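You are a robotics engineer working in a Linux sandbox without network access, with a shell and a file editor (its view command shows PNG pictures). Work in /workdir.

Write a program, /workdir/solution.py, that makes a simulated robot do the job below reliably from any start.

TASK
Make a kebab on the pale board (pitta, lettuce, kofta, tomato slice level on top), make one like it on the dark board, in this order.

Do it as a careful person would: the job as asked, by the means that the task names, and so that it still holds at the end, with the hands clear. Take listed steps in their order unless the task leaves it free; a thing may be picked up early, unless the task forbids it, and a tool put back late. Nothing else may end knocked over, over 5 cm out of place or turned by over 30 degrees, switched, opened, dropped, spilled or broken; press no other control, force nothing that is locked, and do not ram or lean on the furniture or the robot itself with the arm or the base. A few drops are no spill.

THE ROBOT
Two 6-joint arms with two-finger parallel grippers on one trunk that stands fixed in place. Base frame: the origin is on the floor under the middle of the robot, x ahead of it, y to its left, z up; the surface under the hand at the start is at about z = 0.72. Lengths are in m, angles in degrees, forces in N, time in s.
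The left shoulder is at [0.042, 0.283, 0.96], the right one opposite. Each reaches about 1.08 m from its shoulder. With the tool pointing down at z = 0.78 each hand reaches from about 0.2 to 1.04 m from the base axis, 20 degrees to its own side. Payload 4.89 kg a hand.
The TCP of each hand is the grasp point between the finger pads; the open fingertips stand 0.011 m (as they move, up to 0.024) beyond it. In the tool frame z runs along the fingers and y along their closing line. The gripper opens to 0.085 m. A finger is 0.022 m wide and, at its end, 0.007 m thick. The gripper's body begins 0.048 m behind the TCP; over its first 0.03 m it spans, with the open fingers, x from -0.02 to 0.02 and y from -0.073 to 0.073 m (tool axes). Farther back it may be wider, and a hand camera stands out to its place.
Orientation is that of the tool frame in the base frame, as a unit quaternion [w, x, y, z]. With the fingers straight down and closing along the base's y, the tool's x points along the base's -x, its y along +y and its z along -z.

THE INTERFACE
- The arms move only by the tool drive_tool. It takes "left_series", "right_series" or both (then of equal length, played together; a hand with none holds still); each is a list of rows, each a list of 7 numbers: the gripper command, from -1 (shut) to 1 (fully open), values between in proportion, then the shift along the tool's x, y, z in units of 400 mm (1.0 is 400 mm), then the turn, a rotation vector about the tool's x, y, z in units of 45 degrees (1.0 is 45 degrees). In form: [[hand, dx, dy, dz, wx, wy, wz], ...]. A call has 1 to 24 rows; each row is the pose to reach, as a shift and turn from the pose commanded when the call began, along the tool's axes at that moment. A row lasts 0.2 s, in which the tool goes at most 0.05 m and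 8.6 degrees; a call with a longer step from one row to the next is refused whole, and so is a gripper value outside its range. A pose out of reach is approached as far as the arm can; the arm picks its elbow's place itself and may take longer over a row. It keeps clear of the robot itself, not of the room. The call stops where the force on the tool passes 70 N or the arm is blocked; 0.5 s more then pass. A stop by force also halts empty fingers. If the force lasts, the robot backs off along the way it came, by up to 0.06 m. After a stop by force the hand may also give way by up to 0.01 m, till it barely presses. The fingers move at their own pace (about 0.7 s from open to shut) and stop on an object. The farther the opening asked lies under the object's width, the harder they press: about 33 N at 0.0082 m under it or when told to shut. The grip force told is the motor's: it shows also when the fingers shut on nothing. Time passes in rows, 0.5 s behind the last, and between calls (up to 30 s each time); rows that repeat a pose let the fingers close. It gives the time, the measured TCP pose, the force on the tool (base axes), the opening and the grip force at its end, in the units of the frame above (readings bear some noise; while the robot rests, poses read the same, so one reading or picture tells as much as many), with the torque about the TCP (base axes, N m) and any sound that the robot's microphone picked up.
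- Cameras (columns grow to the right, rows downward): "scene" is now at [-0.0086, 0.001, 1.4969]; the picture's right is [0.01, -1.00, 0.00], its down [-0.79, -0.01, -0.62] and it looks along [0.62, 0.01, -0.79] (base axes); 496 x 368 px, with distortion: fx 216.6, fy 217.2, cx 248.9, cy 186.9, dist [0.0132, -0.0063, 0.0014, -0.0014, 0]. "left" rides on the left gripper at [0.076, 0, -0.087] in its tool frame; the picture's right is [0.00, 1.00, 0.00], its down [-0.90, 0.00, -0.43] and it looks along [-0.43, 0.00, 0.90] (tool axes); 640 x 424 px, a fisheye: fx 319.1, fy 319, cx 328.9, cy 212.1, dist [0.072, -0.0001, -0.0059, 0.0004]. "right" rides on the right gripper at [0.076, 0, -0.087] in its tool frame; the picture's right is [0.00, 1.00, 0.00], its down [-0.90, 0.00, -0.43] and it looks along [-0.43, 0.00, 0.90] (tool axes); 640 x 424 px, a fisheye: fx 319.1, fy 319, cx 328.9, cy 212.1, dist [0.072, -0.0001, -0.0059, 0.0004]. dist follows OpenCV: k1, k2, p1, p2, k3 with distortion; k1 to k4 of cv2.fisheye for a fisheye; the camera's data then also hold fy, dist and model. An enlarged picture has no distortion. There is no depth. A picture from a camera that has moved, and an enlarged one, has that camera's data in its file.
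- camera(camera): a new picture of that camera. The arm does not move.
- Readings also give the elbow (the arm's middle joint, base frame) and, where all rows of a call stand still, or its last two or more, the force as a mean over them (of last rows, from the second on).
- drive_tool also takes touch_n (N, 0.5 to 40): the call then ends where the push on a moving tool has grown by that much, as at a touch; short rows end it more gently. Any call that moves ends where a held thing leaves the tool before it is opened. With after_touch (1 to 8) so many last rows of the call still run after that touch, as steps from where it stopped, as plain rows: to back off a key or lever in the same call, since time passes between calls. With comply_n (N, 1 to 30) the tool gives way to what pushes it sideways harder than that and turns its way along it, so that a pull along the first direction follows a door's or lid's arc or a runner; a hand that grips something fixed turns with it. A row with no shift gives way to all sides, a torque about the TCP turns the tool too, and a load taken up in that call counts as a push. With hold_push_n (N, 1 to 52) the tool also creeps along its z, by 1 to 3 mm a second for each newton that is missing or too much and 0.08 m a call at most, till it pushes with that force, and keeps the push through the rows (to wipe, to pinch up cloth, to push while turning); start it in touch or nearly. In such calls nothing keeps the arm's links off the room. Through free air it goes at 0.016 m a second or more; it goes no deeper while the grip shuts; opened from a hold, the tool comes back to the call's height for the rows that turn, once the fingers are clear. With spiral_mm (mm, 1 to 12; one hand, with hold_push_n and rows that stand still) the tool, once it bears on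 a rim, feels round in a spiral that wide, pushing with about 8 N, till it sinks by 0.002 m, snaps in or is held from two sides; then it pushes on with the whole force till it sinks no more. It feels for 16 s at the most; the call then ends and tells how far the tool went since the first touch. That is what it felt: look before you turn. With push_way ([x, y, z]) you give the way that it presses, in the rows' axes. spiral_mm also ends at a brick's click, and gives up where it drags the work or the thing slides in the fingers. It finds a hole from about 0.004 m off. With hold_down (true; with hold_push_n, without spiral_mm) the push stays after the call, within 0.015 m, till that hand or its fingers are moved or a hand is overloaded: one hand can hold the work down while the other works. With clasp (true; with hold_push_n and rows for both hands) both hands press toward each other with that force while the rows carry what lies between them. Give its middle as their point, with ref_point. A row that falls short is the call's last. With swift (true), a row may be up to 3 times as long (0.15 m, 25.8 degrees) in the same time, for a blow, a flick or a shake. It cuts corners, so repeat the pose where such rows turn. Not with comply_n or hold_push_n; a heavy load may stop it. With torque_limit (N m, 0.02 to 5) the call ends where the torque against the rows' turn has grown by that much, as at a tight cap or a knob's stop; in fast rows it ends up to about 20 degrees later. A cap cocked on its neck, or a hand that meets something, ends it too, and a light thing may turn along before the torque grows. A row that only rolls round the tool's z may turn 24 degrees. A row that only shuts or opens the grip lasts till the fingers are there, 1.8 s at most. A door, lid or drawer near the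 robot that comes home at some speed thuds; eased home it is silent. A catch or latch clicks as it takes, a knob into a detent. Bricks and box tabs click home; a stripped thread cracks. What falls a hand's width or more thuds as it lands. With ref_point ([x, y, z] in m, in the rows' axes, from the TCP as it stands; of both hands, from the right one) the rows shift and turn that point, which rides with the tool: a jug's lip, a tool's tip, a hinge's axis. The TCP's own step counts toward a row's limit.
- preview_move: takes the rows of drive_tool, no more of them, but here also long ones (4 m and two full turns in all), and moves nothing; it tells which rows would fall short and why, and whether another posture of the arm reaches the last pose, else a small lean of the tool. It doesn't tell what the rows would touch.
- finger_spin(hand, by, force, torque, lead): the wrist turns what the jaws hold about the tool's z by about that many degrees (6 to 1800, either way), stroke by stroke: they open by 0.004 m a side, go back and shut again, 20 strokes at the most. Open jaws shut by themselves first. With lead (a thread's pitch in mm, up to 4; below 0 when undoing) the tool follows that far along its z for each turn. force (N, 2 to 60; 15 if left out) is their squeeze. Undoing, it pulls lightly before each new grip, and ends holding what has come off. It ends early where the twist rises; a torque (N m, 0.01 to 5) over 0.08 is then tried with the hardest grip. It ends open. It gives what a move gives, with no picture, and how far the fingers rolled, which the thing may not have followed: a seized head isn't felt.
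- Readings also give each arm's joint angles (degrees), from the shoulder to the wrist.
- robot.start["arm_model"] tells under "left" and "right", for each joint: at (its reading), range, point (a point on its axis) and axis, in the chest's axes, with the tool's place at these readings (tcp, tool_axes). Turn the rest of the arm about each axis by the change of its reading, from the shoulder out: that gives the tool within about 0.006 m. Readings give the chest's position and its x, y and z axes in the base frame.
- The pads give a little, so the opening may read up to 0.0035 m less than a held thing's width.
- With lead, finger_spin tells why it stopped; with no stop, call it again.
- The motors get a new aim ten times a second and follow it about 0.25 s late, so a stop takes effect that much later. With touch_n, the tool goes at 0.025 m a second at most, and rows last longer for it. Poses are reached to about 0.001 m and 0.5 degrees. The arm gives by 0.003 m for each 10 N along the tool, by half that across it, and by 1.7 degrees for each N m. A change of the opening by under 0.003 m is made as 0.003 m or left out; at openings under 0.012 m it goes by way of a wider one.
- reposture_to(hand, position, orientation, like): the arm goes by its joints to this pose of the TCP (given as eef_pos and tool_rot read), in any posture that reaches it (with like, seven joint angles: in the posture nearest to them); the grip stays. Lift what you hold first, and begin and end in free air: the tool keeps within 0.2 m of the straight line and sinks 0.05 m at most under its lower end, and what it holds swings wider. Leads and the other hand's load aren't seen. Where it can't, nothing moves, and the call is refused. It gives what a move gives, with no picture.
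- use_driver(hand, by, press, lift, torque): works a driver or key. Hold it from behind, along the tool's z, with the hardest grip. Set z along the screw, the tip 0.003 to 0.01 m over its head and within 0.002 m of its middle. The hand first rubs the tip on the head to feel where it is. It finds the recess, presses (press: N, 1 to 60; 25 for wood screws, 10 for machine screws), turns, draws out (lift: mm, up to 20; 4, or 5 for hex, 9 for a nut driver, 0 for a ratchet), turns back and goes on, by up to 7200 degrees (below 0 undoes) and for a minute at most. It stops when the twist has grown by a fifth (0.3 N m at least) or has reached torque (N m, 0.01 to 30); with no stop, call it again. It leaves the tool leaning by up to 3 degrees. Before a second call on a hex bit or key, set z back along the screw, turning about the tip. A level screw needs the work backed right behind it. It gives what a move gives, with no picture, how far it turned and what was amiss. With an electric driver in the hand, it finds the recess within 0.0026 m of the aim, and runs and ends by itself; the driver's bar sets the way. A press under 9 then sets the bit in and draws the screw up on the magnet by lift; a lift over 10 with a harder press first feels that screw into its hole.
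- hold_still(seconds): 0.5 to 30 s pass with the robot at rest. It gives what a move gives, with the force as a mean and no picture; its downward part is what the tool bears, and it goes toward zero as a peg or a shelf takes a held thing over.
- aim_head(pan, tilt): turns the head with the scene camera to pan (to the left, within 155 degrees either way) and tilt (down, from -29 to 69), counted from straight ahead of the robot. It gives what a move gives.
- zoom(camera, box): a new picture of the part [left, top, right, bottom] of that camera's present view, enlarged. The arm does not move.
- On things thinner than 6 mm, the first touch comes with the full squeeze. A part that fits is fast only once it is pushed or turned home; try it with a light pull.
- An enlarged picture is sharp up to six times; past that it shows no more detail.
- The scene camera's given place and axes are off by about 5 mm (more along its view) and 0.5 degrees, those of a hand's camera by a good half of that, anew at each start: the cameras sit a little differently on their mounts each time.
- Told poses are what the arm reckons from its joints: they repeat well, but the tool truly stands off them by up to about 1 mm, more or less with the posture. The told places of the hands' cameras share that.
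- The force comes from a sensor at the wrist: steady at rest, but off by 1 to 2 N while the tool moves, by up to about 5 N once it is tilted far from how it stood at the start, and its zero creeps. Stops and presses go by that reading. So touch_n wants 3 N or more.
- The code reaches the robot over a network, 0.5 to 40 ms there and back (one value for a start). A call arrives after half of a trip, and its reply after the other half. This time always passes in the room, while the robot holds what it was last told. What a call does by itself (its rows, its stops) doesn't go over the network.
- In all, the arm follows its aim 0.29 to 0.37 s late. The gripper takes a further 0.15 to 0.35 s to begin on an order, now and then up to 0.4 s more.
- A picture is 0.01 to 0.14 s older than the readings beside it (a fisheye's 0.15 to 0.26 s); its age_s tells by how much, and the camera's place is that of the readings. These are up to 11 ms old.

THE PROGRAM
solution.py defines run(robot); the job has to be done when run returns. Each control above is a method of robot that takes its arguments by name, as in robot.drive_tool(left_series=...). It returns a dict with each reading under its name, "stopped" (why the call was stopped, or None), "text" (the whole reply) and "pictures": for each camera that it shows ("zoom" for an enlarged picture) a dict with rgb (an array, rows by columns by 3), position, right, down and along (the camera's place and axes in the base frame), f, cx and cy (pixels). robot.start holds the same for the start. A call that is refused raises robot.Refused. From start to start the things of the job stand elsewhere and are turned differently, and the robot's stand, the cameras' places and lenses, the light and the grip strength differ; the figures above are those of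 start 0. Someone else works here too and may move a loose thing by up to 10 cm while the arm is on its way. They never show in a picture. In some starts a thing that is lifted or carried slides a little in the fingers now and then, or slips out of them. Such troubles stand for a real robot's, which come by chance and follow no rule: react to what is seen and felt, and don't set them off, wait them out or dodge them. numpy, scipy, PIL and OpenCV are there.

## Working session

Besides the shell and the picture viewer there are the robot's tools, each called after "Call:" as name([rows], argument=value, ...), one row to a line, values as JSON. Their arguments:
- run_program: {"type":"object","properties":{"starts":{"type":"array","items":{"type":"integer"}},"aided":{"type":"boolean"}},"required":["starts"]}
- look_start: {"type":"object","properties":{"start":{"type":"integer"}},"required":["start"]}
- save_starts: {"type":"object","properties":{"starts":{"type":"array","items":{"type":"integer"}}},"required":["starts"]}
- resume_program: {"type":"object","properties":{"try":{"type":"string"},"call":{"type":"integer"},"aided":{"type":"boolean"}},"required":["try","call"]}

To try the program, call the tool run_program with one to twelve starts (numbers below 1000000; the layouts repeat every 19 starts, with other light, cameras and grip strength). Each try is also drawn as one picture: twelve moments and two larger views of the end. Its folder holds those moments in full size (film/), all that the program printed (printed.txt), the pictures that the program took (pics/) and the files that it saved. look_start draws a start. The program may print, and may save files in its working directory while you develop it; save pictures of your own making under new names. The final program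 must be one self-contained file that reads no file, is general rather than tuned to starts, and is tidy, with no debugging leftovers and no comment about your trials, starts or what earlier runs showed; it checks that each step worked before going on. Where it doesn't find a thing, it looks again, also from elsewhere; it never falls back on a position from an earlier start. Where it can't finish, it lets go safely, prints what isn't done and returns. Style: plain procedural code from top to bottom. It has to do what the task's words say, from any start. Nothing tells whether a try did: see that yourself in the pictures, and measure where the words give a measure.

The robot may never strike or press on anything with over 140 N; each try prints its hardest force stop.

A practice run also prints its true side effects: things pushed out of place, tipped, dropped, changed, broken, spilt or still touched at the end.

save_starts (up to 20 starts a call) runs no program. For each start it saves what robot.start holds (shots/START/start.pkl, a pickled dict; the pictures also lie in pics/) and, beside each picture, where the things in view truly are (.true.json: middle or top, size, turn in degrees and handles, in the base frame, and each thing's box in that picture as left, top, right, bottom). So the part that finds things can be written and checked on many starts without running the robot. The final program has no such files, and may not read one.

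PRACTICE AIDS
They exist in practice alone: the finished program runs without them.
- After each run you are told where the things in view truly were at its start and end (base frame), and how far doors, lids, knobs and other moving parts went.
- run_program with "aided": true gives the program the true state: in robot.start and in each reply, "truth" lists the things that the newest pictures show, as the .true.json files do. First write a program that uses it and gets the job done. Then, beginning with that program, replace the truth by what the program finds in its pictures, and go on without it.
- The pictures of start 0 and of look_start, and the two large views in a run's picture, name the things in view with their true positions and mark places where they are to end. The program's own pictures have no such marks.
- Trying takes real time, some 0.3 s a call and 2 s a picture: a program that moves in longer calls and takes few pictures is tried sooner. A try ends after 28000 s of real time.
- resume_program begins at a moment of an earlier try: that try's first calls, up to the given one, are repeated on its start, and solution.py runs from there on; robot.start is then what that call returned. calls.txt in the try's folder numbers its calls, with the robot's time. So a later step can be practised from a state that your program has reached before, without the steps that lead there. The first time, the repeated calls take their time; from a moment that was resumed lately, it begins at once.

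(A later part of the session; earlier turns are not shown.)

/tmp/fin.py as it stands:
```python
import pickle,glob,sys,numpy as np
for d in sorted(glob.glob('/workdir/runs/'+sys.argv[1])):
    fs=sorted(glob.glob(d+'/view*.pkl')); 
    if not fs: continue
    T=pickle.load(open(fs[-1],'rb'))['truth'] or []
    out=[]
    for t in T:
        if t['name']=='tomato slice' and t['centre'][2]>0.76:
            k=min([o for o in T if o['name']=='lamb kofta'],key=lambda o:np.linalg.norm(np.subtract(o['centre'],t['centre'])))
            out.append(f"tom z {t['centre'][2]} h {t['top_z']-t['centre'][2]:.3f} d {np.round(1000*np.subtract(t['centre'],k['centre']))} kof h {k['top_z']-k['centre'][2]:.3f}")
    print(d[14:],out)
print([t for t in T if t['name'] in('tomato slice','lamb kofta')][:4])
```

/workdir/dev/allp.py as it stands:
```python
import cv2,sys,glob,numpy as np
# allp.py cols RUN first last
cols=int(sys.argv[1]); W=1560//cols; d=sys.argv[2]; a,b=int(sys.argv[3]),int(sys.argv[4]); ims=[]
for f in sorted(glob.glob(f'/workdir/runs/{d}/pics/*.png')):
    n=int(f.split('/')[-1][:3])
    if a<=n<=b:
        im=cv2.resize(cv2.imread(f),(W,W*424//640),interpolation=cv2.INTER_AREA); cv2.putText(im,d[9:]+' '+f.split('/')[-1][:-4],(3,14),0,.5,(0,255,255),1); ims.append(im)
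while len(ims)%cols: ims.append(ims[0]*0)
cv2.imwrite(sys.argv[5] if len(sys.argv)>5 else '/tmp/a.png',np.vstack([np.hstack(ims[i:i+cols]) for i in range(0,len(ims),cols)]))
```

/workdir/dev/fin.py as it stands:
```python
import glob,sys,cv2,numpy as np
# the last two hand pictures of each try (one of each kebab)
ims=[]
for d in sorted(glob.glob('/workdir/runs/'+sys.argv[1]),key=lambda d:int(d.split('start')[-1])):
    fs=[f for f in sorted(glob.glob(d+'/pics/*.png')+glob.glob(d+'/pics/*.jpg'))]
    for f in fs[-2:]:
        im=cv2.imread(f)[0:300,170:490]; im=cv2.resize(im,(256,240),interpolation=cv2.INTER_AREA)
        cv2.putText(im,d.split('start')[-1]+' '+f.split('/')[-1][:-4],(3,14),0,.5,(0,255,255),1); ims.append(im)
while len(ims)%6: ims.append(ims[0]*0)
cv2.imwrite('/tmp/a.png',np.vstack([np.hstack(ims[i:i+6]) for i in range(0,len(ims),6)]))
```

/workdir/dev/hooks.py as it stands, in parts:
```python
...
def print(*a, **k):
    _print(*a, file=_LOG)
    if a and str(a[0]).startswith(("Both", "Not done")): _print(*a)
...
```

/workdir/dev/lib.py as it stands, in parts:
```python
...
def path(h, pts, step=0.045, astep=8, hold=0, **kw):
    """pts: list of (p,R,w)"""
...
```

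```bash
cd /workdir/runs; for s in 119_start155 119_start152 120_start169 120_start171; do echo $s; python - $s <<'E'
import sys,glob,os
d=sys.argv[1]
pics=sorted(os.path.basename(f) for f in glob.glob(d+'/pics/*.png'))[3:]
L=[l.split() for l in open(d+'/calls.txt')]
cams=[l for l in L if l[-1] in('camera','zoom')]
print(len(pics),len(cams),' '.join(f"{p[:3]}:{c[0]}" for p,c in zip(pics,cams)))
E
done; cat /workdir/dev/hooks.py | head -80
```

```text
119_start155
44 44 004:3 005:4 008:6 010:8 029:22 063:49 065:51 069:54 071:56 079:62 081:64 088:70 091:72 093:74 095:76 102:82 109:88 112:90 114:92 121:98 128:104 130:106 132:108 139:114 146:120 150:123 152:125 168:139 198:166 200:168 204:171 206:173 213:179 219:185 221:187 223:189 230:195 236:201 239:203 241:205 247:211 254:217 256:219 258:221
119_start152
43 43 004:3 005:4 007:6 009:8 027:22 064:51 067:53 071:56 073:58 080:64 082:66 089:72 096:78 099:80 101:82 108:88 115:94 118:96 120:98 127:104 133:110 137:113 139:115 156:129 186:156 189:158 192:161 194:163 201:169 203:171 205:173 214:181 220:187 222:189 224:191 231:197 237:203 239:205 242:207 248:213 254:219 257:221 259:223
120_start169
48 48 004:3 005:4 008:6 010:8 029:22 064:50 067:52 071:55 073:57 080:63 087:69 090:71 092:73 099:79 106:85 108:87 110:89 117:95 124:101 128:104 130:106 150:124 181:151 183:153 186:156 188:158 195:164 197:166 204:172 206:174 208:176 213:181 215:183 216:184 222:190 225:192 231:198 238:204 240:206 242:208 248:214 255:220 257:222 259:224 266:230 272:236 274:238 276:240
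120_start171
49 49 004:3 005:4 007:6 010:8 026:20 063:49 066:51 070:54 072:56 079:62 086:68 089:70 091:72 098:78 105:84 108:86 110:88 117:94 123:100 127:103 129:105 144:117 175:145 177:147 181:150 183:152 189:158 191:160 198:166 200:168 202:170 213:180 215:182 217:184 218:185 224:191 226:193 239:205 246:211 248:213 250:215 257:221 263:227 265:229 267:231 274:237 280:243 282:245 284:247


# ================= development hooks =================
import time as _time, pickle as _pickle
_D = {"truth": [], "n": 0, "t": 0}
_K = {'warm pitta': 'pitta', 'cos lettuce leaf': 'lettuce', 'lamb kofta': 'kofta', 'tomato slice': 'tomato'}
np.set_printoptions(precision=4, suppress=True, linewidth=200)
_print = print
_LOG = open("log.txt", "w", buffering=1)
def print(*a, **k):
    _print(*a, file=_LOG)
    if a and str(a[0]).startswith(("Both", "Not done")): _print(*a)
def _note(r):
    T = r.get("truth")
    if isinstance(T, dict): T = T.get("things")
    if not T: return
    _D["now"] = T
    old = _D["truth"]
    for t in T:
        same = [o for o in old if o["name"] == t["name"]]
        o = min(same, key=lambda o: distance(o["centre"], t["centre"])) if same else None
        if o is None or distance(o["centre"], t["centre"]) > 0.004:
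            print(f"      TRUTH t={r.get('t')} {t['name']} {t['centre']} yaw {t.get('yaw')} tilt {t.get('tilt')} top {t.get('top_z')}" + (f" corners {t['corners']}" if 'corners' in t and o else ""))
            old.append(t)
class _Robot:
    def __init__(s, robot): s._r = robot; s.start = robot.start; s.Refused = robot.Refused
    def __getattr__(s, name):
        def call(**kw):
            r = getattr(s._r, name)(**kw); _D["n"] += 1; _D["t"] = r.get("t", _D["t"])
            if name == "drive_tool":
                h = "left" if "left_series" in kw else "right"
                print(f"  #{_D['n']} t={r['t']} {h[0]} rows {len(kw[h+'_series'])} p {r[h+'_eef_pos']} F {r[h+'_force']} w {r[h+'_width']} gf {r[h+'_grip_force']}", {k: v for k, v in kw.items() if 'series' not in k} or "", "STOP " + r["stopped"][:110] if r["stopped"] else "", "SOUND " + str(r.get("sound")) if r.get("sound") else "")
            elif name == "preview_move":
                _D["n"] += 0
                if "would fall short" in r["text"]: print(f"  #{_D['n']} preview", r["text"][:160].replace("\n", " "))
            else:
                print(f"  #{_D['n']} t={r.get('t')} {name} {kw}")
            _note(r)
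            return r
        return call
def _wrap(name, show=None):
    f = globals()[name]
    def g(*a, **k):
        r = f(*a, **k)
        print(f" {name}:", show(a, r) if show else r)
        return r
    globals()[name] = g
def _thing(a, r):
    if r and "rim" in r: return f"HEAP {r['xy']} area {r['area']:.4f}"
    if r is None: return "None"
    s = f"{r['kind']} {r['xy']} yaw {r['yaw']:.0f} z {r['z']:.4f} fit {r['fit']:.2f}"
    T = [t for t in _D.get("now", []) if _K.get(t["name"], t["name"]) == r["kind"]]
    if T:
        t = min(T, key=lambda t: distance(t["centre"][:2], r["xy"]))
        s += f" | err {((r['xy'] - t['centre'][:2]) * 1000).round(1)} true z {t['centre'][2]} yaw {t.get('yaw')}"
    return s
_wrap("choose_grip", lambda a, r: {k: np.round(v, 3).tolist() for k, v in r.items() if k != "pads"})
_classify = classify
def classify(picture, mask=1):
    _D["k"] = _D.get("k", 0) + 1
    _pickle.dump({"picture": {k: v for k, v in picture.items() if k != "rgb"}, "png": cv2.imencode(".png", picture["rgb"])[1], "mask": None if np.isscalar(mask) else np.packbits(mask), "truth": _D.get("now"), "n": _D["n"]}, open(f"view{_D['n']:03d}.pkl", "wb"))
    return _classify(picture, mask)
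for _n in ("spot", "inspect", "search", "pick_filling", "slid"): _wrap(_n, _thing)
for _n in ("measure_rim", "find_overhang", "plan_drape", "choose_hand", "lies_right", "add_layer", "mount_error", "scoop_pitta", "gather_pitta", "hold_down", "leave_pitta", "bread_on_fingers", "slide_pitta"): _wrap(_n)
_wrap("follow_stack", lambda a, r: f"{r} " + _thing(a, a[2][-1]))
_wrap("survey", lambda a, r: "\n   ".join([""] + [_thing(a, t) for v in [*a[0]["stock"].values(), *a[0]["stacks"].values()] for t in v]))
_run = run
def run(robot):
    _note(robot.start); t0 = _time.time()
    _run(_Robot(robot)); print("real", t0, _time.time() - t0, "robot", _D["t"])
_wrap("choose_gather", lambda a, r: r and f"{r['rim']} az {r['azimuth']:.0f}")
_wrap("squeeze"); _wrap("lift_pitta"); _wrap("approach_stack", lambda a, r: r is not None)
_wrap("free_way"); _wrap("drag")
```

```bash
cd /workdir/dev; cat > /workdir/solution.py <<'E'
def run(robot):
    s = robot.start
    print({k: s[k] for k in s if k.startswith("right_") and "joint" not in k}, s.get("stopped"))
    print(s.get("text", "")[:600])
    for _ in range(3):
        r = robot.hold_still(seconds=0.7)
        print(r["right_width"], r["right_grip_force"], r["right_force"])
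    robot.camera(camera="right")
E
```

```text
(no output)
```

Call:
resume_program(try="runs/119_start155", call=68, aided=true)

```text
start 155: the program ran to its end; ended at 118 s after 4 calls; force stops 0; side effects: cos leaf is still touched; picture: runs/122_start155/film.png
truly, at the start (base frame, m): warm pitta middle [0.55, 0.214, 0.745]; warm pitta middle [0.746, 0.192, 0.751]; cos lettuce leaf middle [0.63, -0.489, 0.732], turned -78.0 degrees; cos lettuce leaf middle [0.727, -0.468, 0.732], turned -78.0 degrees; lamb kofta middle [0.481, -0.524, 0.734]; lamb kofta middle [0.551, -0.511, 0.733]; tomato slice middle [0.771, -0.183, 0.729]; tomato slice middle [0.746, -0.255, 0.729]; pale board middle [0.498, 0.034, 0.729], turned -98.0 degrees; dark board middle [0.536, -0.249, 0.729], turned 5.0 degrees; white fillings tray middle [0.608, -0.495, 0.726], turned -78.0 degrees; slatted trivet middle [0.585, 0.25, 0.734], turned -90.0 degrees; white tomato dish middle [0.759, -0.219, 0.724], turned -109.0 degrees; slatted trivet middle [0.746, 0.193, 0.734], turned -120.0 degrees
truly, at the end (base frame, m): warm pitta middle [0.55, 0.214, 0.745]; warm pitta middle [0.501, 0.031, 0.741]; cos lettuce leaf middle [0.624, -0.49, 0.732], turned -79.0 degrees; cos lettuce leaf middle [0.72, -0.468, 0.732], turned -77.0 degrees; lamb kofta middle [0.481, -0.524, 0.734]; lamb kofta middle [0.551, -0.511, 0.733]; tomato slice middle [0.771, -0.183, 0.729]; tomato slice middle [0.746, -0.255, 0.729]; pale board middle [0.498, 0.035, 0.729], turned -98.0 degrees; dark board middle [0.536, -0.249, 0.729], turned 5.0 degrees; white fillings tray middle [0.608, -0.495, 0.726], turned -78.0 degrees; white tomato dish middle [0.759, -0.219, 0.724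], turned -109.0 degrees; slatted trivet middle [0.585, 0.25, 0.734], turned -90.0 degrees
{'right_eef_pos': [0.7192, -0.4737, 0.7425], 'right_tool_rot': [-0.001, 0.623, 0.783, -0.001], 'right_force': [0.5, -0.5, 1.8], 'right_mean force': [0.48, -0.31, 0.87], 'right_moment': [0.04, 0.07, -0.01], 'right_width': 0.0763, 'right_grip_force': 3.7, 'right_elbow': [0.3349, -0.493, 1.2752]} None
t: 114.0
left_eef_pos: [0.4508, 0.5601, 1.0112]
left_tool_rot: [-0.003, 0.001, 1.0, 0.0]
left_force: [-1.3, -0.2, 1.2]
left_mean force: [-1.31, -0.58, 1.05]
left_moment: [0.03, -0.18, 0.01]
left_width: 0.0853
left_grip_force: 0.0
left_joint angles: [-38.4, -10.4, 0.0, 118.9, 108.2, 90.2, -38.5]
left_elbow: [0.0041, 0.3669, 1.3779]
right_eef_pos: [0.7192, -0.4737, 0.7425]
right_tool_rot: [-0.001, 0.623, 0.783, -0.001]
right_force: [0.5, -0.5, 1.8]
right_mean force: [0.48, -0.31, 0.87]
right_moment: [0.04, 0.07, -0.01]
right_width: 0.0763
right_grip_force: 3.7
right_joint angles: [-16.3, 42.1, 0
0.0763 4.2 [0.6, -0.8, 2.0]
0.0763 3.5 [0.6, -0.5, 2.1]
0.0763 3.4 [0.4, -0.4, 2.1]
```

Call:
resume_program(try="runs/119_start152", call=167, aided=true)

```text
start 152: the program ran to its end; ended at 267 s after 4 calls; force stops 0; side effects: cos leaf is still touched; picture: runs/123_start152/film.png
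truly, at the start (base frame, m): warm pitta middle [0.524, 0.403, 0.751]; warm pitta middle [0.839, 0.341, 0.751]; cos lettuce leaf middle [0.555, -0.323, 0.732], turned -89.0 degrees; cos lettuce leaf middle [0.653, -0.321, 0.732], turned -89.0 degrees; lamb kofta middle [0.401, -0.33, 0.734]; lamb kofta middle [0.473, -0.331, 0.733]; tomato slice middle [0.738, -0.039, 0.729]; tomato slice middle [0.709, -0.109, 0.729]; pale board middle [0.622, 0.167, 0.729], turned -87.0 degrees; dark board middle [0.485, -0.055, 0.729], turned 168.0 degrees; slatted trivet middle [0.524, 0.403, 0.734], turned -83.0 degrees; white fillings tray middle [0.531, -0.325, 0.726], turned -89.0 degrees; slatted trivet middle [0.839, 0.341, 0.734], turned -71.0 degrees; white tomato dish middle [0.724, -0.074, 0.724], turned -112.0 degrees
truly, at the end (base frame, m): warm pitta middle [0.623, 0.172, 0.741]; warm pitta middle [0.487, -0.061, 0.741]; cos lettuce leaf middle [0.55, -0.322, 0.732], turned -90.0 degrees; cos lettuce leaf middle [0.628, 0.167, 0.75], turned -85.0 degrees; lamb kofta middle [0.401, -0.33, 0.734]; lamb kofta middle [0.628, 0.163, 0.756]; tomato slice middle [0.629, 0.17, 0.769]; tomato slice middle [0.709, -0.109, 0.729]; pale board middle [0.622, 0.167, 0.729], turned -87.0 degrees; dark board middle [0.485, -0.055, 0.729], turned 168.0 degrees; white fillings tray middle [0.531, -0.325, 0.726], turned -89.0 degrees; white tomato dish middle [0.724, -0.074, 0.724], turned -112.0 degrees; slatted trivet middle [0.524, 0.403, 0.734], turned -83.0 degrees
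{'right_eef_pos': [0.5512, -0.3271, 0.7406], 'right_tool_rot': [0.001, 0.706, 0.708, 0.001], 'right_force': [0.7, -0.1, 2.7], 'right_mean force': [0.43, 0.01, 1.42], 'right_moment': [0.02, 0.03, -0.01], 'right_width': 0.0768, 'right_grip_force': 4.0, 'right_elbow': [0.2649, -0.4298, 1.3318]} None
t: 263.1
left_eef_pos: [0.4541, 0.5593, 1.0116]
left_tool_rot: [0.0, 0.004, 1.0, -0.001]
left_force: [0.1, 0.3, 0.6]
left_mean force: [0.02, 0.15, 0.51]
left_moment: [-0.03, 0.04, 0.02]
left_width: 0.0847
left_grip_force: 0.0
left_joint angles: [-38.2, -10.2, 0.0, 118.7, 108.4, 89.9, -38.6]
left_elbow: [0.0051, 0.3679, 1.3782]
right_eef_pos: [0.5512, -0.3271, 0.7406]
right_tool_rot: [0.001, 0.706, 0.708, 0.001]
right_force: [0.7, -0.1, 2.7]
right_mean force: [0.43, 0.01, 1.42]
right_moment: [0.02, 0.03, -0.01]
right_width: 0.0768
right_grip_force: 4.0
right_joint angles: [-4.8, 28.8, 0.0, 124.
0.0768 4.1 [0.6, 0.0, 2.9]
0.0768 4.5 [0.6, 0.0, 2.9]
0.0768 5.0 [0.4, -0.1, 2.9]
```

```bash
cd /workdir/dev; cp final_v13.py ../solution.py
```

```text
(no output)
```

```bash
cd /workdir; md5sum solution.py dev/final_v13.py; grep -nE 'open\(|pickle|truth|import ' solution.py; grep -c 'print(' solution.py
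```

```text
143d50e06db9736d1b1bfd13fba0617e  solution.py
143d50e06db9736d1b1bfd13fba0617e  dev/final_v13.py
9:from functools import lru_cache
10:from itertools import product
12:import cv2
13:import numpy as np
14:from scipy.ndimage import binary_dilation, binary_erosion, map_coordinates
15:from scipy.spatial.transform import Rotation
1
```

Call:
run_program(starts=[174,175,176,177,178,179,180,181,182,183,184,185])

```text
start 174: the program ran to its end; ended at 328 s after 211 calls; force stops 0; side effects: none; picture: runs/124_start174/film.png
truly, at the start (base frame, m): warm pitta middle [0.55, 0.214, 0.745]; warm pitta middle [0.746, 0.192, 0.751]; cos lettuce leaf middle [0.63, -0.489, 0.732], turned -78.0 degrees; cos lettuce leaf middle [0.727, -0.468, 0.732], turned -78.0 degrees; lamb kofta middle [0.481, -0.524, 0.734]; lamb kofta middle [0.551, -0.511, 0.733]; tomato slice middle [0.771, -0.183, 0.729]; tomato slice middle [0.746, -0.255, 0.729]; pale board middle [0.498, 0.034, 0.729], turned -98.0 degrees; dark board middle [0.536, -0.249, 0.729], turned 5.0 degrees; slatted trivet middle [0.585, 0.25, 0.734], turned -90.0 degrees; slatted trivet middle [0.746, 0.193, 0.734], turned -120.0 degrees; white fillings tray middle [0.608, -0.495, 0.726], turned -78.0 degrees
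truly, at the end (base frame, m): warm pitta middle [0.536, -0.257, 0.741]; warm pitta middle [0.497, 0.033, 0.741]; cos lettuce leaf middle [0.494, 0.024, 0.75], turned -93.0 degrees; cos lettuce leaf middle [0.525, -0.261, 0.75], turned 4.0 degrees; lamb kofta middle [0.526, -0.263, 0.756]; lamb kofta middle [0.495, 0.019, 0.756]; tomato slice middle [0.497, 0.027, 0.769]; tomato slice middle [0.525, -0.261, 0.77]; pale board middle [0.498, 0.035, 0.729], turned -98.0 degrees; dark board middle [0.536, -0.249, 0.729], turned 5.0 degrees; white fillings tray middle [0.608, -0.495, 0.726], turned -78.0 degrees; slatted trivet middle [0.585, 0.25, 0.734], turned -90.0 degrees
Both kebabs are made.

start 175: the program ran to its end; ended at 353 s after 338 calls; force stops 0; side effects: none; picture: runs/124_start175/film.png
truly, at the start (base frame, m): warm pitta middle [0.583, 0.417, 0.751]; warm pitta middle [0.894, 0.389, 0.751]; cos lettuce leaf middle [0.871, -0.24, 0.732], turned -106.0 degrees; cos lettuce leaf middle [0.965, -0.268, 0.732], turned -106.0 degrees; lamb kofta middle [0.722, -0.201, 0.734]; lamb kofta middle [0.79, -0.223, 0.733]; tomato slice middle [0.863, 0.1, 0.729]; tomato slice middle [0.863, 0.024, 0.729]; pale board middle [0.616, 0.194, 0.729], turned 171.0 degrees; dark board middle [0.478, -0.022, 0.729], turned 8.0 degrees; slatted trivet middle [0.582, 0.416, 0.734], turned -121.0 degrees; white fillings tray middle [0.848, -0.236, 0.726], turned -106.0 degrees; slatted trivet middle [0.894, 0.389, 0.734], turned -123.0 degrees; white tomato dish middle [0.863, 0.062, 0.724], turned -90.0 degrees
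truly, at the end (base frame, m): warm pitta middle [0.622, 0.19, 0.741]; warm pitta middle [0.482, -0.019, 0.741]; cos lettuce leaf middle [0.616, 0.193, 0.749], turned 178.0 degrees; cos lettuce leaf middle [0.481, -0.022, 0.749], turned -170.0 degrees; lamb kofta middle [0.477, -0.02, 0.756]; lamb kofta middle [0.611, 0.193, 0.755]; tomato slice middle [0.476, -0.019, 0.769]; tomato slice middle [0.613, 0.194, 0.769]; pale board middle [0.616, 0.194, 0.729], turned 171.0 degrees; dark board middle [0.478, -0.022, 0.729], turned 8.0 degrees; slatted trivet middle [0.582, 0.416, 0.734], turned -121.0 degrees
Both kebabs are made.

start 176: the program ran to its end; ended at 387 s after 244 calls; force stops 0; side effects: none; picture: runs/124_start176/film.png
truly, at the start (base frame, m): warm pitta middle [0.676, 0.364, 0.751]; warm pitta middle [0.861, 0.327, 0.751]; cos lettuce leaf middle [0.702, -0.382, 0.732], turned -89.0 degrees; cos lettuce leaf middle [0.801, -0.381, 0.732], turned -89.0 degrees; lamb kofta middle [0.549, -0.386, 0.734]; lamb kofta middle [0.62, -0.388, 0.733]; tomato slice middle [0.913, 0.127, 0.729]; tomato slice middle [0.872, 0.062, 0.729]; pale board middle [0.635, 0.163, 0.729], turned 2.0 degrees; dark board middle [0.605, -0.088, 0.729], turned -40.0 degrees; white fillings tray middle [0.679, -0.384, 0.726], turned -89.0 degrees; slatted trivet middle [0.676, 0.364, 0.734], turned -97.0 degrees; slatted trivet middle [0.861, 0.327, 0.734], turned -66.0 degrees; white tomato dish middle [0.893, 0.094, 0.724], turned -122.0 degrees
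truly, at the end (base frame, m): warm pitta middle [0.632, 0.165, 0.741]; warm pitta middle [0.593, -0.082, 0.741]; cos lettuce leaf middle [0.629, 0.168, 0.75], turned -178.0 degrees; cos lettuce leaf middle [0.598, -0.086, 0.749], turned 140.0 degrees; lamb kofta middle [0.628, 0.164, 0.756]; lamb kofta middle [0.603, -0.091, 0.755]; tomato slice middle [0.601, -0.092, 0.769]; tomato slice middle [0.625, 0.164, 0.77]; pale board middle [0.635, 0.163, 0.729], turned 2.0 degrees; dark board middle [0.605, -0.088, 0.729], turned -40.0 degrees; slatted trivet middle [0.676, 0.364, 0.734], turned -97.0 degrees; white fillings tray middle [0.68, -0.384, 0.726], turned -89.0 degrees
Both kebabs are made.

start 177: the program ran to its end; ended at 339 s after 215 calls; force stops 0; side effects: none; picture: runs/124_start177/film.png
truly, at the start (base frame, m): warm pitta middle [0.507, 0.411, 0.751]; warm pitta middle [0.786, 0.324, 0.751]; cos lettuce leaf middle [0.648, -0.342, 0.732], turned -102.0 degrees; cos lettuce leaf middle [0.745, -0.363, 0.732], turned -102.0 degrees; lamb kofta middle [0.498, -0.312, 0.734]; lamb kofta middle [0.567, -0.33, 0.733]; tomato slice middle [0.776, 0.097, 0.729]; tomato slice middle [0.768, 0.022, 0.729]; pale board middle [0.548, 0.179, 0.729], turned -107.0 degrees; dark board middle [0.589, -0.074, 0.729], turned -97.0 degrees; white fillings tray middle [0.625, -0.339, 0.726], turned -102.0 degrees; slatted trivet middle [0.507, 0.41, 0.734], turned -91.0 degrees; slatted trivet middle [0.786, 0.324, 0.734], turned -66.0 degrees; white tomato dish middle [0.772, 0.059, 0.724], turned -96.0 degrees
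truly, at the end (base frame, m): warm pitta middle [0.548, 0.178, 0.742]; warm pitta middle [0.587, -0.056, 0.741]; cos lettuce leaf middle [0.544, 0.168, 0.75], turned -113.0 degrees; cos lettuce leaf middle [0.587, -0.056, 0.75], turned -100.0 degrees; lamb kofta middle [0.585, -0.058, 0.756]; lamb kofta middle [0.545, 0.167, 0.756]; tomato slice middle [0.584, -0.058, 0.77]; tomato slice middle [0.546, 0.167, 0.769]; pale board middle [0.548, 0.179, 0.729], turned -107.0 degrees; dark board middle [0.589, -0.074, 0.729], turned -97.0 degrees; slatted trivet middle [0.507, 0.41, 0.734], turned -91.0 degrees; white fillings tray middle [0.625, -0.339, 0.726], turned -102.0 degrees
Both kebabs are made.

start 178: the program ran to its end; ended at 353 s after 213 calls; force stops 0; side effects: none; picture: runs/124_start178/film.png
truly, at the start (base frame, m): warm pitta middle [0.573, 0.475, 0.751]; warm pitta middle [0.762, 0.42, 0.751]; cos lettuce leaf middle [0.714, -0.296, 0.732], turned -92.0 degrees; cos lettuce leaf middle [0.813, -0.299, 0.732], turned -92.0 degrees; lamb kofta middle [0.56, -0.294, 0.734]; lamb kofta middle [0.632, -0.299, 0.733]; tomato slice middle [0.779, 0.096, 0.729]; tomato slice middle [0.792, 0.021, 0.729]; pale board middle [0.475, 0.214, 0.729], turned -125.0 degrees; dark board middle [0.517, -0.028, 0.729], turned 169.0 degrees; white fillings tray middle [0.691, -0.297, 0.726], turned -92.0 degrees; white tomato dish middle [0.786, 0.059, 0.724], turned -80.0 degrees; slatted trivet middle [0.573, 0.474, 0.734], turned -90.0 degrees; slatted trivet middle [0.762, 0.421, 0.734], turned -61.0 degrees
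truly, at the end (base frame, m): warm pitta middle [0.471, 0.213, 0.741]; warm pitta middle [0.511, -0.031, 0.741]; cos lettuce leaf middle [0.473, 0.218, 0.75], turned -120.0 degrees; cos lettuce leaf middle [0.518, -0.035, 0.749], turned 166.0 degrees; lamb kofta middle [0.519, -0.037, 0.755]; lamb kofta middle [0.473, 0.216, 0.756]; tomato slice middle [0.473, 0.212, 0.769]; tomato slice middle [0.516, -0.036, 0.769]; pale board middle [0.475, 0.214, 0.729], turned -125.0 degrees; dark board middle [0.517, -0.028, 0.729], turned 169.0 degrees; slatted trivet middle [0.573, 0.474, 0.734], turned -90.0 degrees; slatted trivet middle [0.762, 0.421, 0.734], turned -61.0 degrees
Both kebabs are made.

start 179: the program ran to its end; ended at 323 s after 210 calls; force stops 0; side effects: none; picture: runs/124_start179/film.png
truly, at the start (base frame, m): warm pitta middle [0.474, 0.328, 0.751]; warm pitta middle [0.748, 0.235, 0.751]; cos lettuce leaf middle [0.556, -0.409, 0.732], turned -85.0 degrees; cos lettuce leaf middle [0.654, -0.4, 0.732], turned -85.0 degrees; lamb kofta middle [0.403, -0.424, 0.734]; lamb kofta middle [0.475, -0.421, 0.733]; tomato slice middle [0.767, 0.066, 0.729]; tomato slice middle [0.732, -0.001, 0.729]; pale board middle [0.568, 0.085, 0.729], turned -95.0 degrees; dark board middle [0.452, -0.161, 0.729], turned 98.0 degrees; slatted trivet middle [0.748, 0.236, 0.734], turned -73.0 degrees; white tomato dish middle [0.749, 0.033, 0.724], turned -117.0 degrees; slatted trivet middle [0.473, 0.327, 0.734], turned -114.0 degrees; white fillings tray middle [0.533, -0.412, 0.726], turned -85.0 degrees
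truly, at the end (base frame, m): warm pitta middle [0.449, -0.15, 0.741]; warm pitta middle [0.566, 0.098, 0.741]; cos lettuce leaf middle [0.563, 0.091, 0.75], turned -97.0 degrees; cos lettuce leaf middle [0.449, -0.155, 0.749], turned -81.0 degrees; lamb kofta middle [0.447, -0.157, 0.756]; lamb kofta middle [0.562, 0.087, 0.756]; tomato slice middle [0.451, -0.162, 0.769]; tomato slice middle [0.563, 0.091, 0.769]; pale board middle [0.568, 0.085, 0.729], turned -95.0 degrees; dark board middle [0.452, -0.161, 0.729], turned 98.0 degrees; white fillings tray middle [0.533, -0.412, 0.726], turned -85.0 degrees; slatted trivet middle [0.474, 0.327, 0.734], turned -114.0 degrees
Both kebabs are made.

start 180: the program ran to its end; ended at 609 s after 432 calls; force stops 0; side effects: none; picture: runs/124_start180/film.png
truly, at the start (base frame, m): warm pitta middle [0.446, 0.241, 0.751]; warm pitta middle [0.7, 0.195, 0.751]; cos lettuce leaf middle [0.558, -0.493, 0.732], turned -73.0 degrees; cos lettuce leaf middle [0.653, -0.464, 0.732], turned -73.0 degrees; lamb kofta middle [0.412, -0.541, 0.734]; lamb kofta middle [0.481, -0.522, 0.733]; tomato slice middle [0.75, -0.041, 0.729]; tomato slice middle [0.744, -0.116, 0.729]; pale board middle [0.387, -0.019, 0.729], turned 98.0 degrees; dark board middle [0.566, -0.202, 0.729], turned -86.0 degrees; white fillings tray middle [0.537, -0.501, 0.726], turned -73.0 degrees; slatted trivet middle [0.7, 0.196, 0.734], turned -74.0 degrees; slatted trivet middle [0.446, 0.24, 0.734], turned -85.0 degrees; white tomato dish middle [0.747, -0.078, 0.724], turned -94.0 degrees
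truly, at the end (base frame, m): warm pitta middle [0.388, -0.014, 0.741]; warm pitta middle [0.563, -0.2, 0.741]; cos lettuce leaf middle [0.563, -0.205, 0.751], turned -89.0 degrees; cos lettuce leaf middle [0.392, -0.017, 0.75], turned -78.0 degrees; lamb kofta middle [0.486, -0.206, 0.739]; lamb kofta middle [0.392, -0.021, 0.756]; tomato slice middle [0.75, -0.041, 0.729]; tomato slice middle [0.39, -0.016, 0.769]; pale board middle [0.387, -0.018, 0.729], turned 98.0 degrees; dark board middle [0.566, -0.202, 0.729], turned -86.0 degrees; white fillings tray middle [0.537, -0.501, 0.726], turned -73.0 degrees; slatted trivet middle [0.446, 0.24, 0.734], turned -85.0 degrees
Not done: the kebab on the dark board lacks its kofta and all that comes after it.

start 181: the program ran to its end; ended at 351 s after 215 calls; force stops 0; side effects: none; picture: runs/124_start181/film.png
truly, at the start (base frame, m): warm pitta middle [0.615, 0.415, 0.751]; warm pitta middle [0.794, 0.447, 0.751]; cos lettuce leaf middle [0.768, -0.316, 0.732], turned -87.0 degrees; cos lettuce leaf middle [0.867, -0.311, 0.732], turned -87.0 degrees; lamb kofta middle [0.615, -0.327, 0.734]; lamb kofta middle [0.686, -0.326, 0.733]; tomato slice middle [0.837, -0.002, 0.729]; tomato slice middle [0.873, -0.069, 0.729]; pale board middle [0.596, 0.194, 0.729], turned 122.0 degrees; dark board middle [0.592, -0.071, 0.729], turned 163.0 degrees; slatted trivet middle [0.614, 0.415, 0.734], turned -116.0 degrees; slatted trivet middle [0.794, 0.447, 0.734], turned -78.0 degrees; white fillings tray middle [0.745, -0.319, 0.726], turned -87.0 degrees
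truly, at the end (base frame, m): warm pitta middle [0.595, 0.189, 0.741]; warm pitta middle [0.584, -0.075, 0.741]; cos lettuce leaf middle [0.596, 0.186, 0.75], turned -56.0 degrees; cos lettuce leaf middle [0.587, -0.073, 0.749], turned -18.0 degrees; lamb kofta middle [0.589, -0.078, 0.756]; lamb kofta middle [0.6, 0.182, 0.756]; tomato slice middle [0.597, 0.182, 0.769]; tomato slice middle [0.592, -0.078, 0.769]; pale board middle [0.596, 0.194, 0.729], turned 122.0 degrees; dark board middle [0.592, -0.071, 0.729], turned 163.0 degrees; slatted trivet middle [0.614, 0.415, 0.734], turned -116.0 degrees
Both kebabs are made.

start 182: the program ran to its end; ended at 337 s after 217 calls; force stops 0; side effects: none; picture: runs/124_start182/film.png
truly, at the start (base frame, m): warm pitta middle [0.551, 0.322, 0.751]; warm pitta middle [0.789, 0.342, 0.751]; cos lettuce leaf middle [0.555, -0.316, 0.732], turned -93.0 degrees; cos lettuce leaf middle [0.653, -0.322, 0.732], turned -93.0 degrees; lamb kofta middle [0.401, -0.311, 0.734]; lamb kofta middle [0.473, -0.318, 0.733]; tomato slice middle [0.721, 0.11, 0.729]; tomato slice middle [0.696, 0.038, 0.729]; pale board middle [0.322, 0.132, 0.729], turned -6.0 degrees; dark board middle [0.387, -0.064, 0.729], turned 6.0 degrees; slatted trivet middle [0.551, 0.322, 0.734], turned -91.0 degrees; white tomato dish middle [0.708, 0.074, 0.724], turned -109.0 degrees; white fillings tray middle [0.532, -0.317, 0.726], turned -93.0 degrees; slatted trivet middle [0.789, 0.343, 0.734], turned -71.0 degrees
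truly, at the end (base frame, m): warm pitta middle [0.327, 0.134, 0.741]; warm pitta middle [0.388, -0.063, 0.741]; cos lettuce leaf middle [0.381, -0.061, 0.75], turned -173.0 degrees; cos lettuce leaf middle [0.328, 0.137, 0.75], turned 176.0 degrees; lamb kofta middle [0.377, -0.059, 0.756]; lamb kofta middle [0.332, 0.136, 0.756]; tomato slice middle [0.375, -0.059, 0.769]; tomato slice middle [0.324, 0.139, 0.769]; pale board middle [0.322, 0.132, 0.729], turned -6.0 degrees; dark board middle [0.387, -0.064, 0.729], turned 6.0 degrees; slatted trivet middle [0.551, 0.322, 0.734], turned -91.0 degrees; white fillings tray middle [0.531, -0.317, 0.726], turned -93.0 degrees
Both kebabs are made.

start 183: the program ran to its end; ended at 318 s after 209 calls; force stops 0; side effects: none; picture: runs/124_start183/film.png
truly, at the start (base frame, m): warm pitta middle [0.572, 0.267, 0.751]; warm pitta middle [0.826, 0.259, 0.751]; cos lettuce leaf middle [0.708, -0.441, 0.732], turned -110.0 degrees; cos lettuce leaf middle [0.801, -0.475, 0.732], turned -110.0 degrees; lamb kofta middle [0.563, -0.39, 0.734]; lamb kofta middle [0.629, -0.418, 0.733]; tomato slice middle [0.846, -0.039, 0.729]; tomato slice middle [0.831, -0.113, 0.729]; pale board middle [0.572, 0.072, 0.729], turned -174.0 degrees; dark board middle [0.558, -0.138, 0.729], turned -83.0 degrees; white fillings tray middle [0.686, -0.434, 0.726], turned -110.0 degrees; slatted trivet middle [0.571, 0.266, 0.734], turned -110.0 degrees; slatted trivet middle [0.826, 0.26, 0.734], turned -58.0 degrees; white tomato dish middle [0.839, -0.076, 0.724], turned -102.0 degrees
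truly, at the end (base frame, m): warm pitta middle [0.575, 0.074, 0.741]; warm pitta middle [0.556, -0.137, 0.741]; cos lettuce leaf middle [0.577, 0.077, 0.75], turned -172.0 degrees; cos lettuce leaf middle [0.554, -0.137, 0.75], turned -85.0 degrees; lamb kofta middle [0.579, 0.082, 0.757]; lamb kofta middle [0.55, -0.138, 0.756]; tomato slice middle [0.588, 0.085, 0.771]; tomato slice middle [0.557, -0.138, 0.769]; pale board middle [0.572, 0.072, 0.729], turned -174.0 degrees; dark board middle [0.558, -0.138, 0.729], turned -83.0 degrees; white fillings tray middle [0.686, -0.434, 0.726], turned -110.0 degrees; slatted trivet middle [0.571, 0.266, 0.734], turned -110.0 degrees
Both kebabs are made.

start 184: the program ran to its end; ended at 341 s after 212 calls; force stops 0; side effects: none; picture: runs/124_start184/film.png
truly, at the start (base frame, m): warm pitta middle [0.46, 0.426, 0.751]; warm pitta middle [0.752, 0.332, 0.751]; cos lettuce leaf middle [0.565, -0.298, 0.732], turned -89.0 degrees; cos lettuce leaf middle [0.663, -0.296, 0.732], turned -89.0 degrees; lamb kofta middle [0.411, -0.303, 0.734]; lamb kofta middle [0.482, -0.304, 0.733]; tomato slice middle [0.739, 0.0, 0.729]; tomato slice middle [0.766, -0.071, 0.729]; pale board middle [0.535, 0.196, 0.729], turned -134.0 degrees; dark board middle [0.568, -0.061, 0.729], turned -92.0 degrees; slatted trivet middle [0.752, 0.332, 0.734], turned -121.0 degrees; white fillings tray middle [0.541, -0.3, 0.726], turned -89.0 degrees; slatted trivet middle [0.459, 0.425, 0.734], turned -60.0 degrees; white tomato dish middle [0.753, -0.035, 0.724], turned -70.0 degrees
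truly, at the end (base frame, m): warm pitta middle [0.567, -0.066, 0.741]; warm pitta middle [0.541, 0.2, 0.741]; cos lettuce leaf middle [0.567, -0.059, 0.75], turned -91.0 degrees; cos lettuce leaf middle [0.537, 0.2, 0.75], turned 51.0 degrees; lamb kofta middle [0.566, -0.063, 0.756]; lamb kofta middle [0.537, 0.198, 0.756]; tomato slice middle [0.567, -0.067, 0.77]; tomato slice middle [0.541, 0.197, 0.769]; pale board middle [0.535, 0.196, 0.729], turned -134.0 degrees; dark board middle [0.568, -0.061, 0.729], turned -92.0 degrees; slatted trivet middle [0.459, 0.425, 0.734], turned -60.0 degrees; white fillings tray middle [0.541, -0.3, 0.726], turned -89.0 degrees
Both kebabs are made.

start 185: the program ran to its end; ended at 355 s after 217 calls; force stops 0; side effects: none; picture: runs/124_start185/film.png
truly, at the start (base frame, m): warm pitta middle [0.64, 0.43, 0.751]; warm pitta middle [0.827, 0.376, 0.751]; cos lettuce leaf middle [0.717, -0.347, 0.732], turned -105.0 degrees; cos lettuce leaf middle [0.812, -0.373, 0.732], turned -105.0 degrees; lamb kofta middle [0.568, -0.311, 0.734]; lamb kofta middle [0.636, -0.332, 0.733]; tomato slice middle [0.792, 0.169, 0.729]; tomato slice middle [0.811, 0.096, 0.729]; pale board middle [0.584, 0.162, 0.729], turned 75.0 degrees; dark board middle [0.525, -0.071, 0.729], turned 11.0 degrees; white fillings tray middle [0.694, -0.343, 0.726], turned -105.0 degrees; slatted trivet middle [0.64, 0.429, 0.734], turned -92.0 degrees; white tomato dish middle [0.801, 0.133, 0.724], turned -76.0 degrees; slatted trivet middle [0.827, 0.377, 0.734], turned -93.0 degrees
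truly, at the end (base frame, m): warm pitta middle [0.583, 0.17, 0.741]; warm pitta middle [0.528, -0.073, 0.741]; cos lettuce leaf middle [0.579, 0.168, 0.75], turned -104.0 degrees; cos lettuce leaf middle [0.528, -0.073, 0.749], turned -169.0 degrees; lamb kofta middle [0.524, -0.071, 0.756]; lamb kofta middle [0.578, 0.164, 0.756]; tomato slice middle [0.522, -0.073, 0.769]; tomato slice middle [0.578, 0.162, 0.769]; pale board middle [0.584, 0.162, 0.729], turned 75.0 degrees; dark board middle [0.525, -0.071, 0.729], turned 11.0 degrees; slatted trivet middle [0.64, 0.429, 0.734], turned -92.0 degrees; white fillings tray middle [0.694, -0.343, 0.726], turned -105.0 degrees
Both kebabs are made.
```

```bash
cd /workdir/dev; python fin.py '124_*'; for d in ../runs/124_*; do echo -n "${d##*start}:$(ls $d/pics/*.png | wc -l) "; done; python allp.py 8 124_start180 180 380 /tmp/b.png
```

```text
174:44 175:44 176:51 177:43 178:44 179:44 180:162 181:43 182:43 183:43 184:43 185:43 
```

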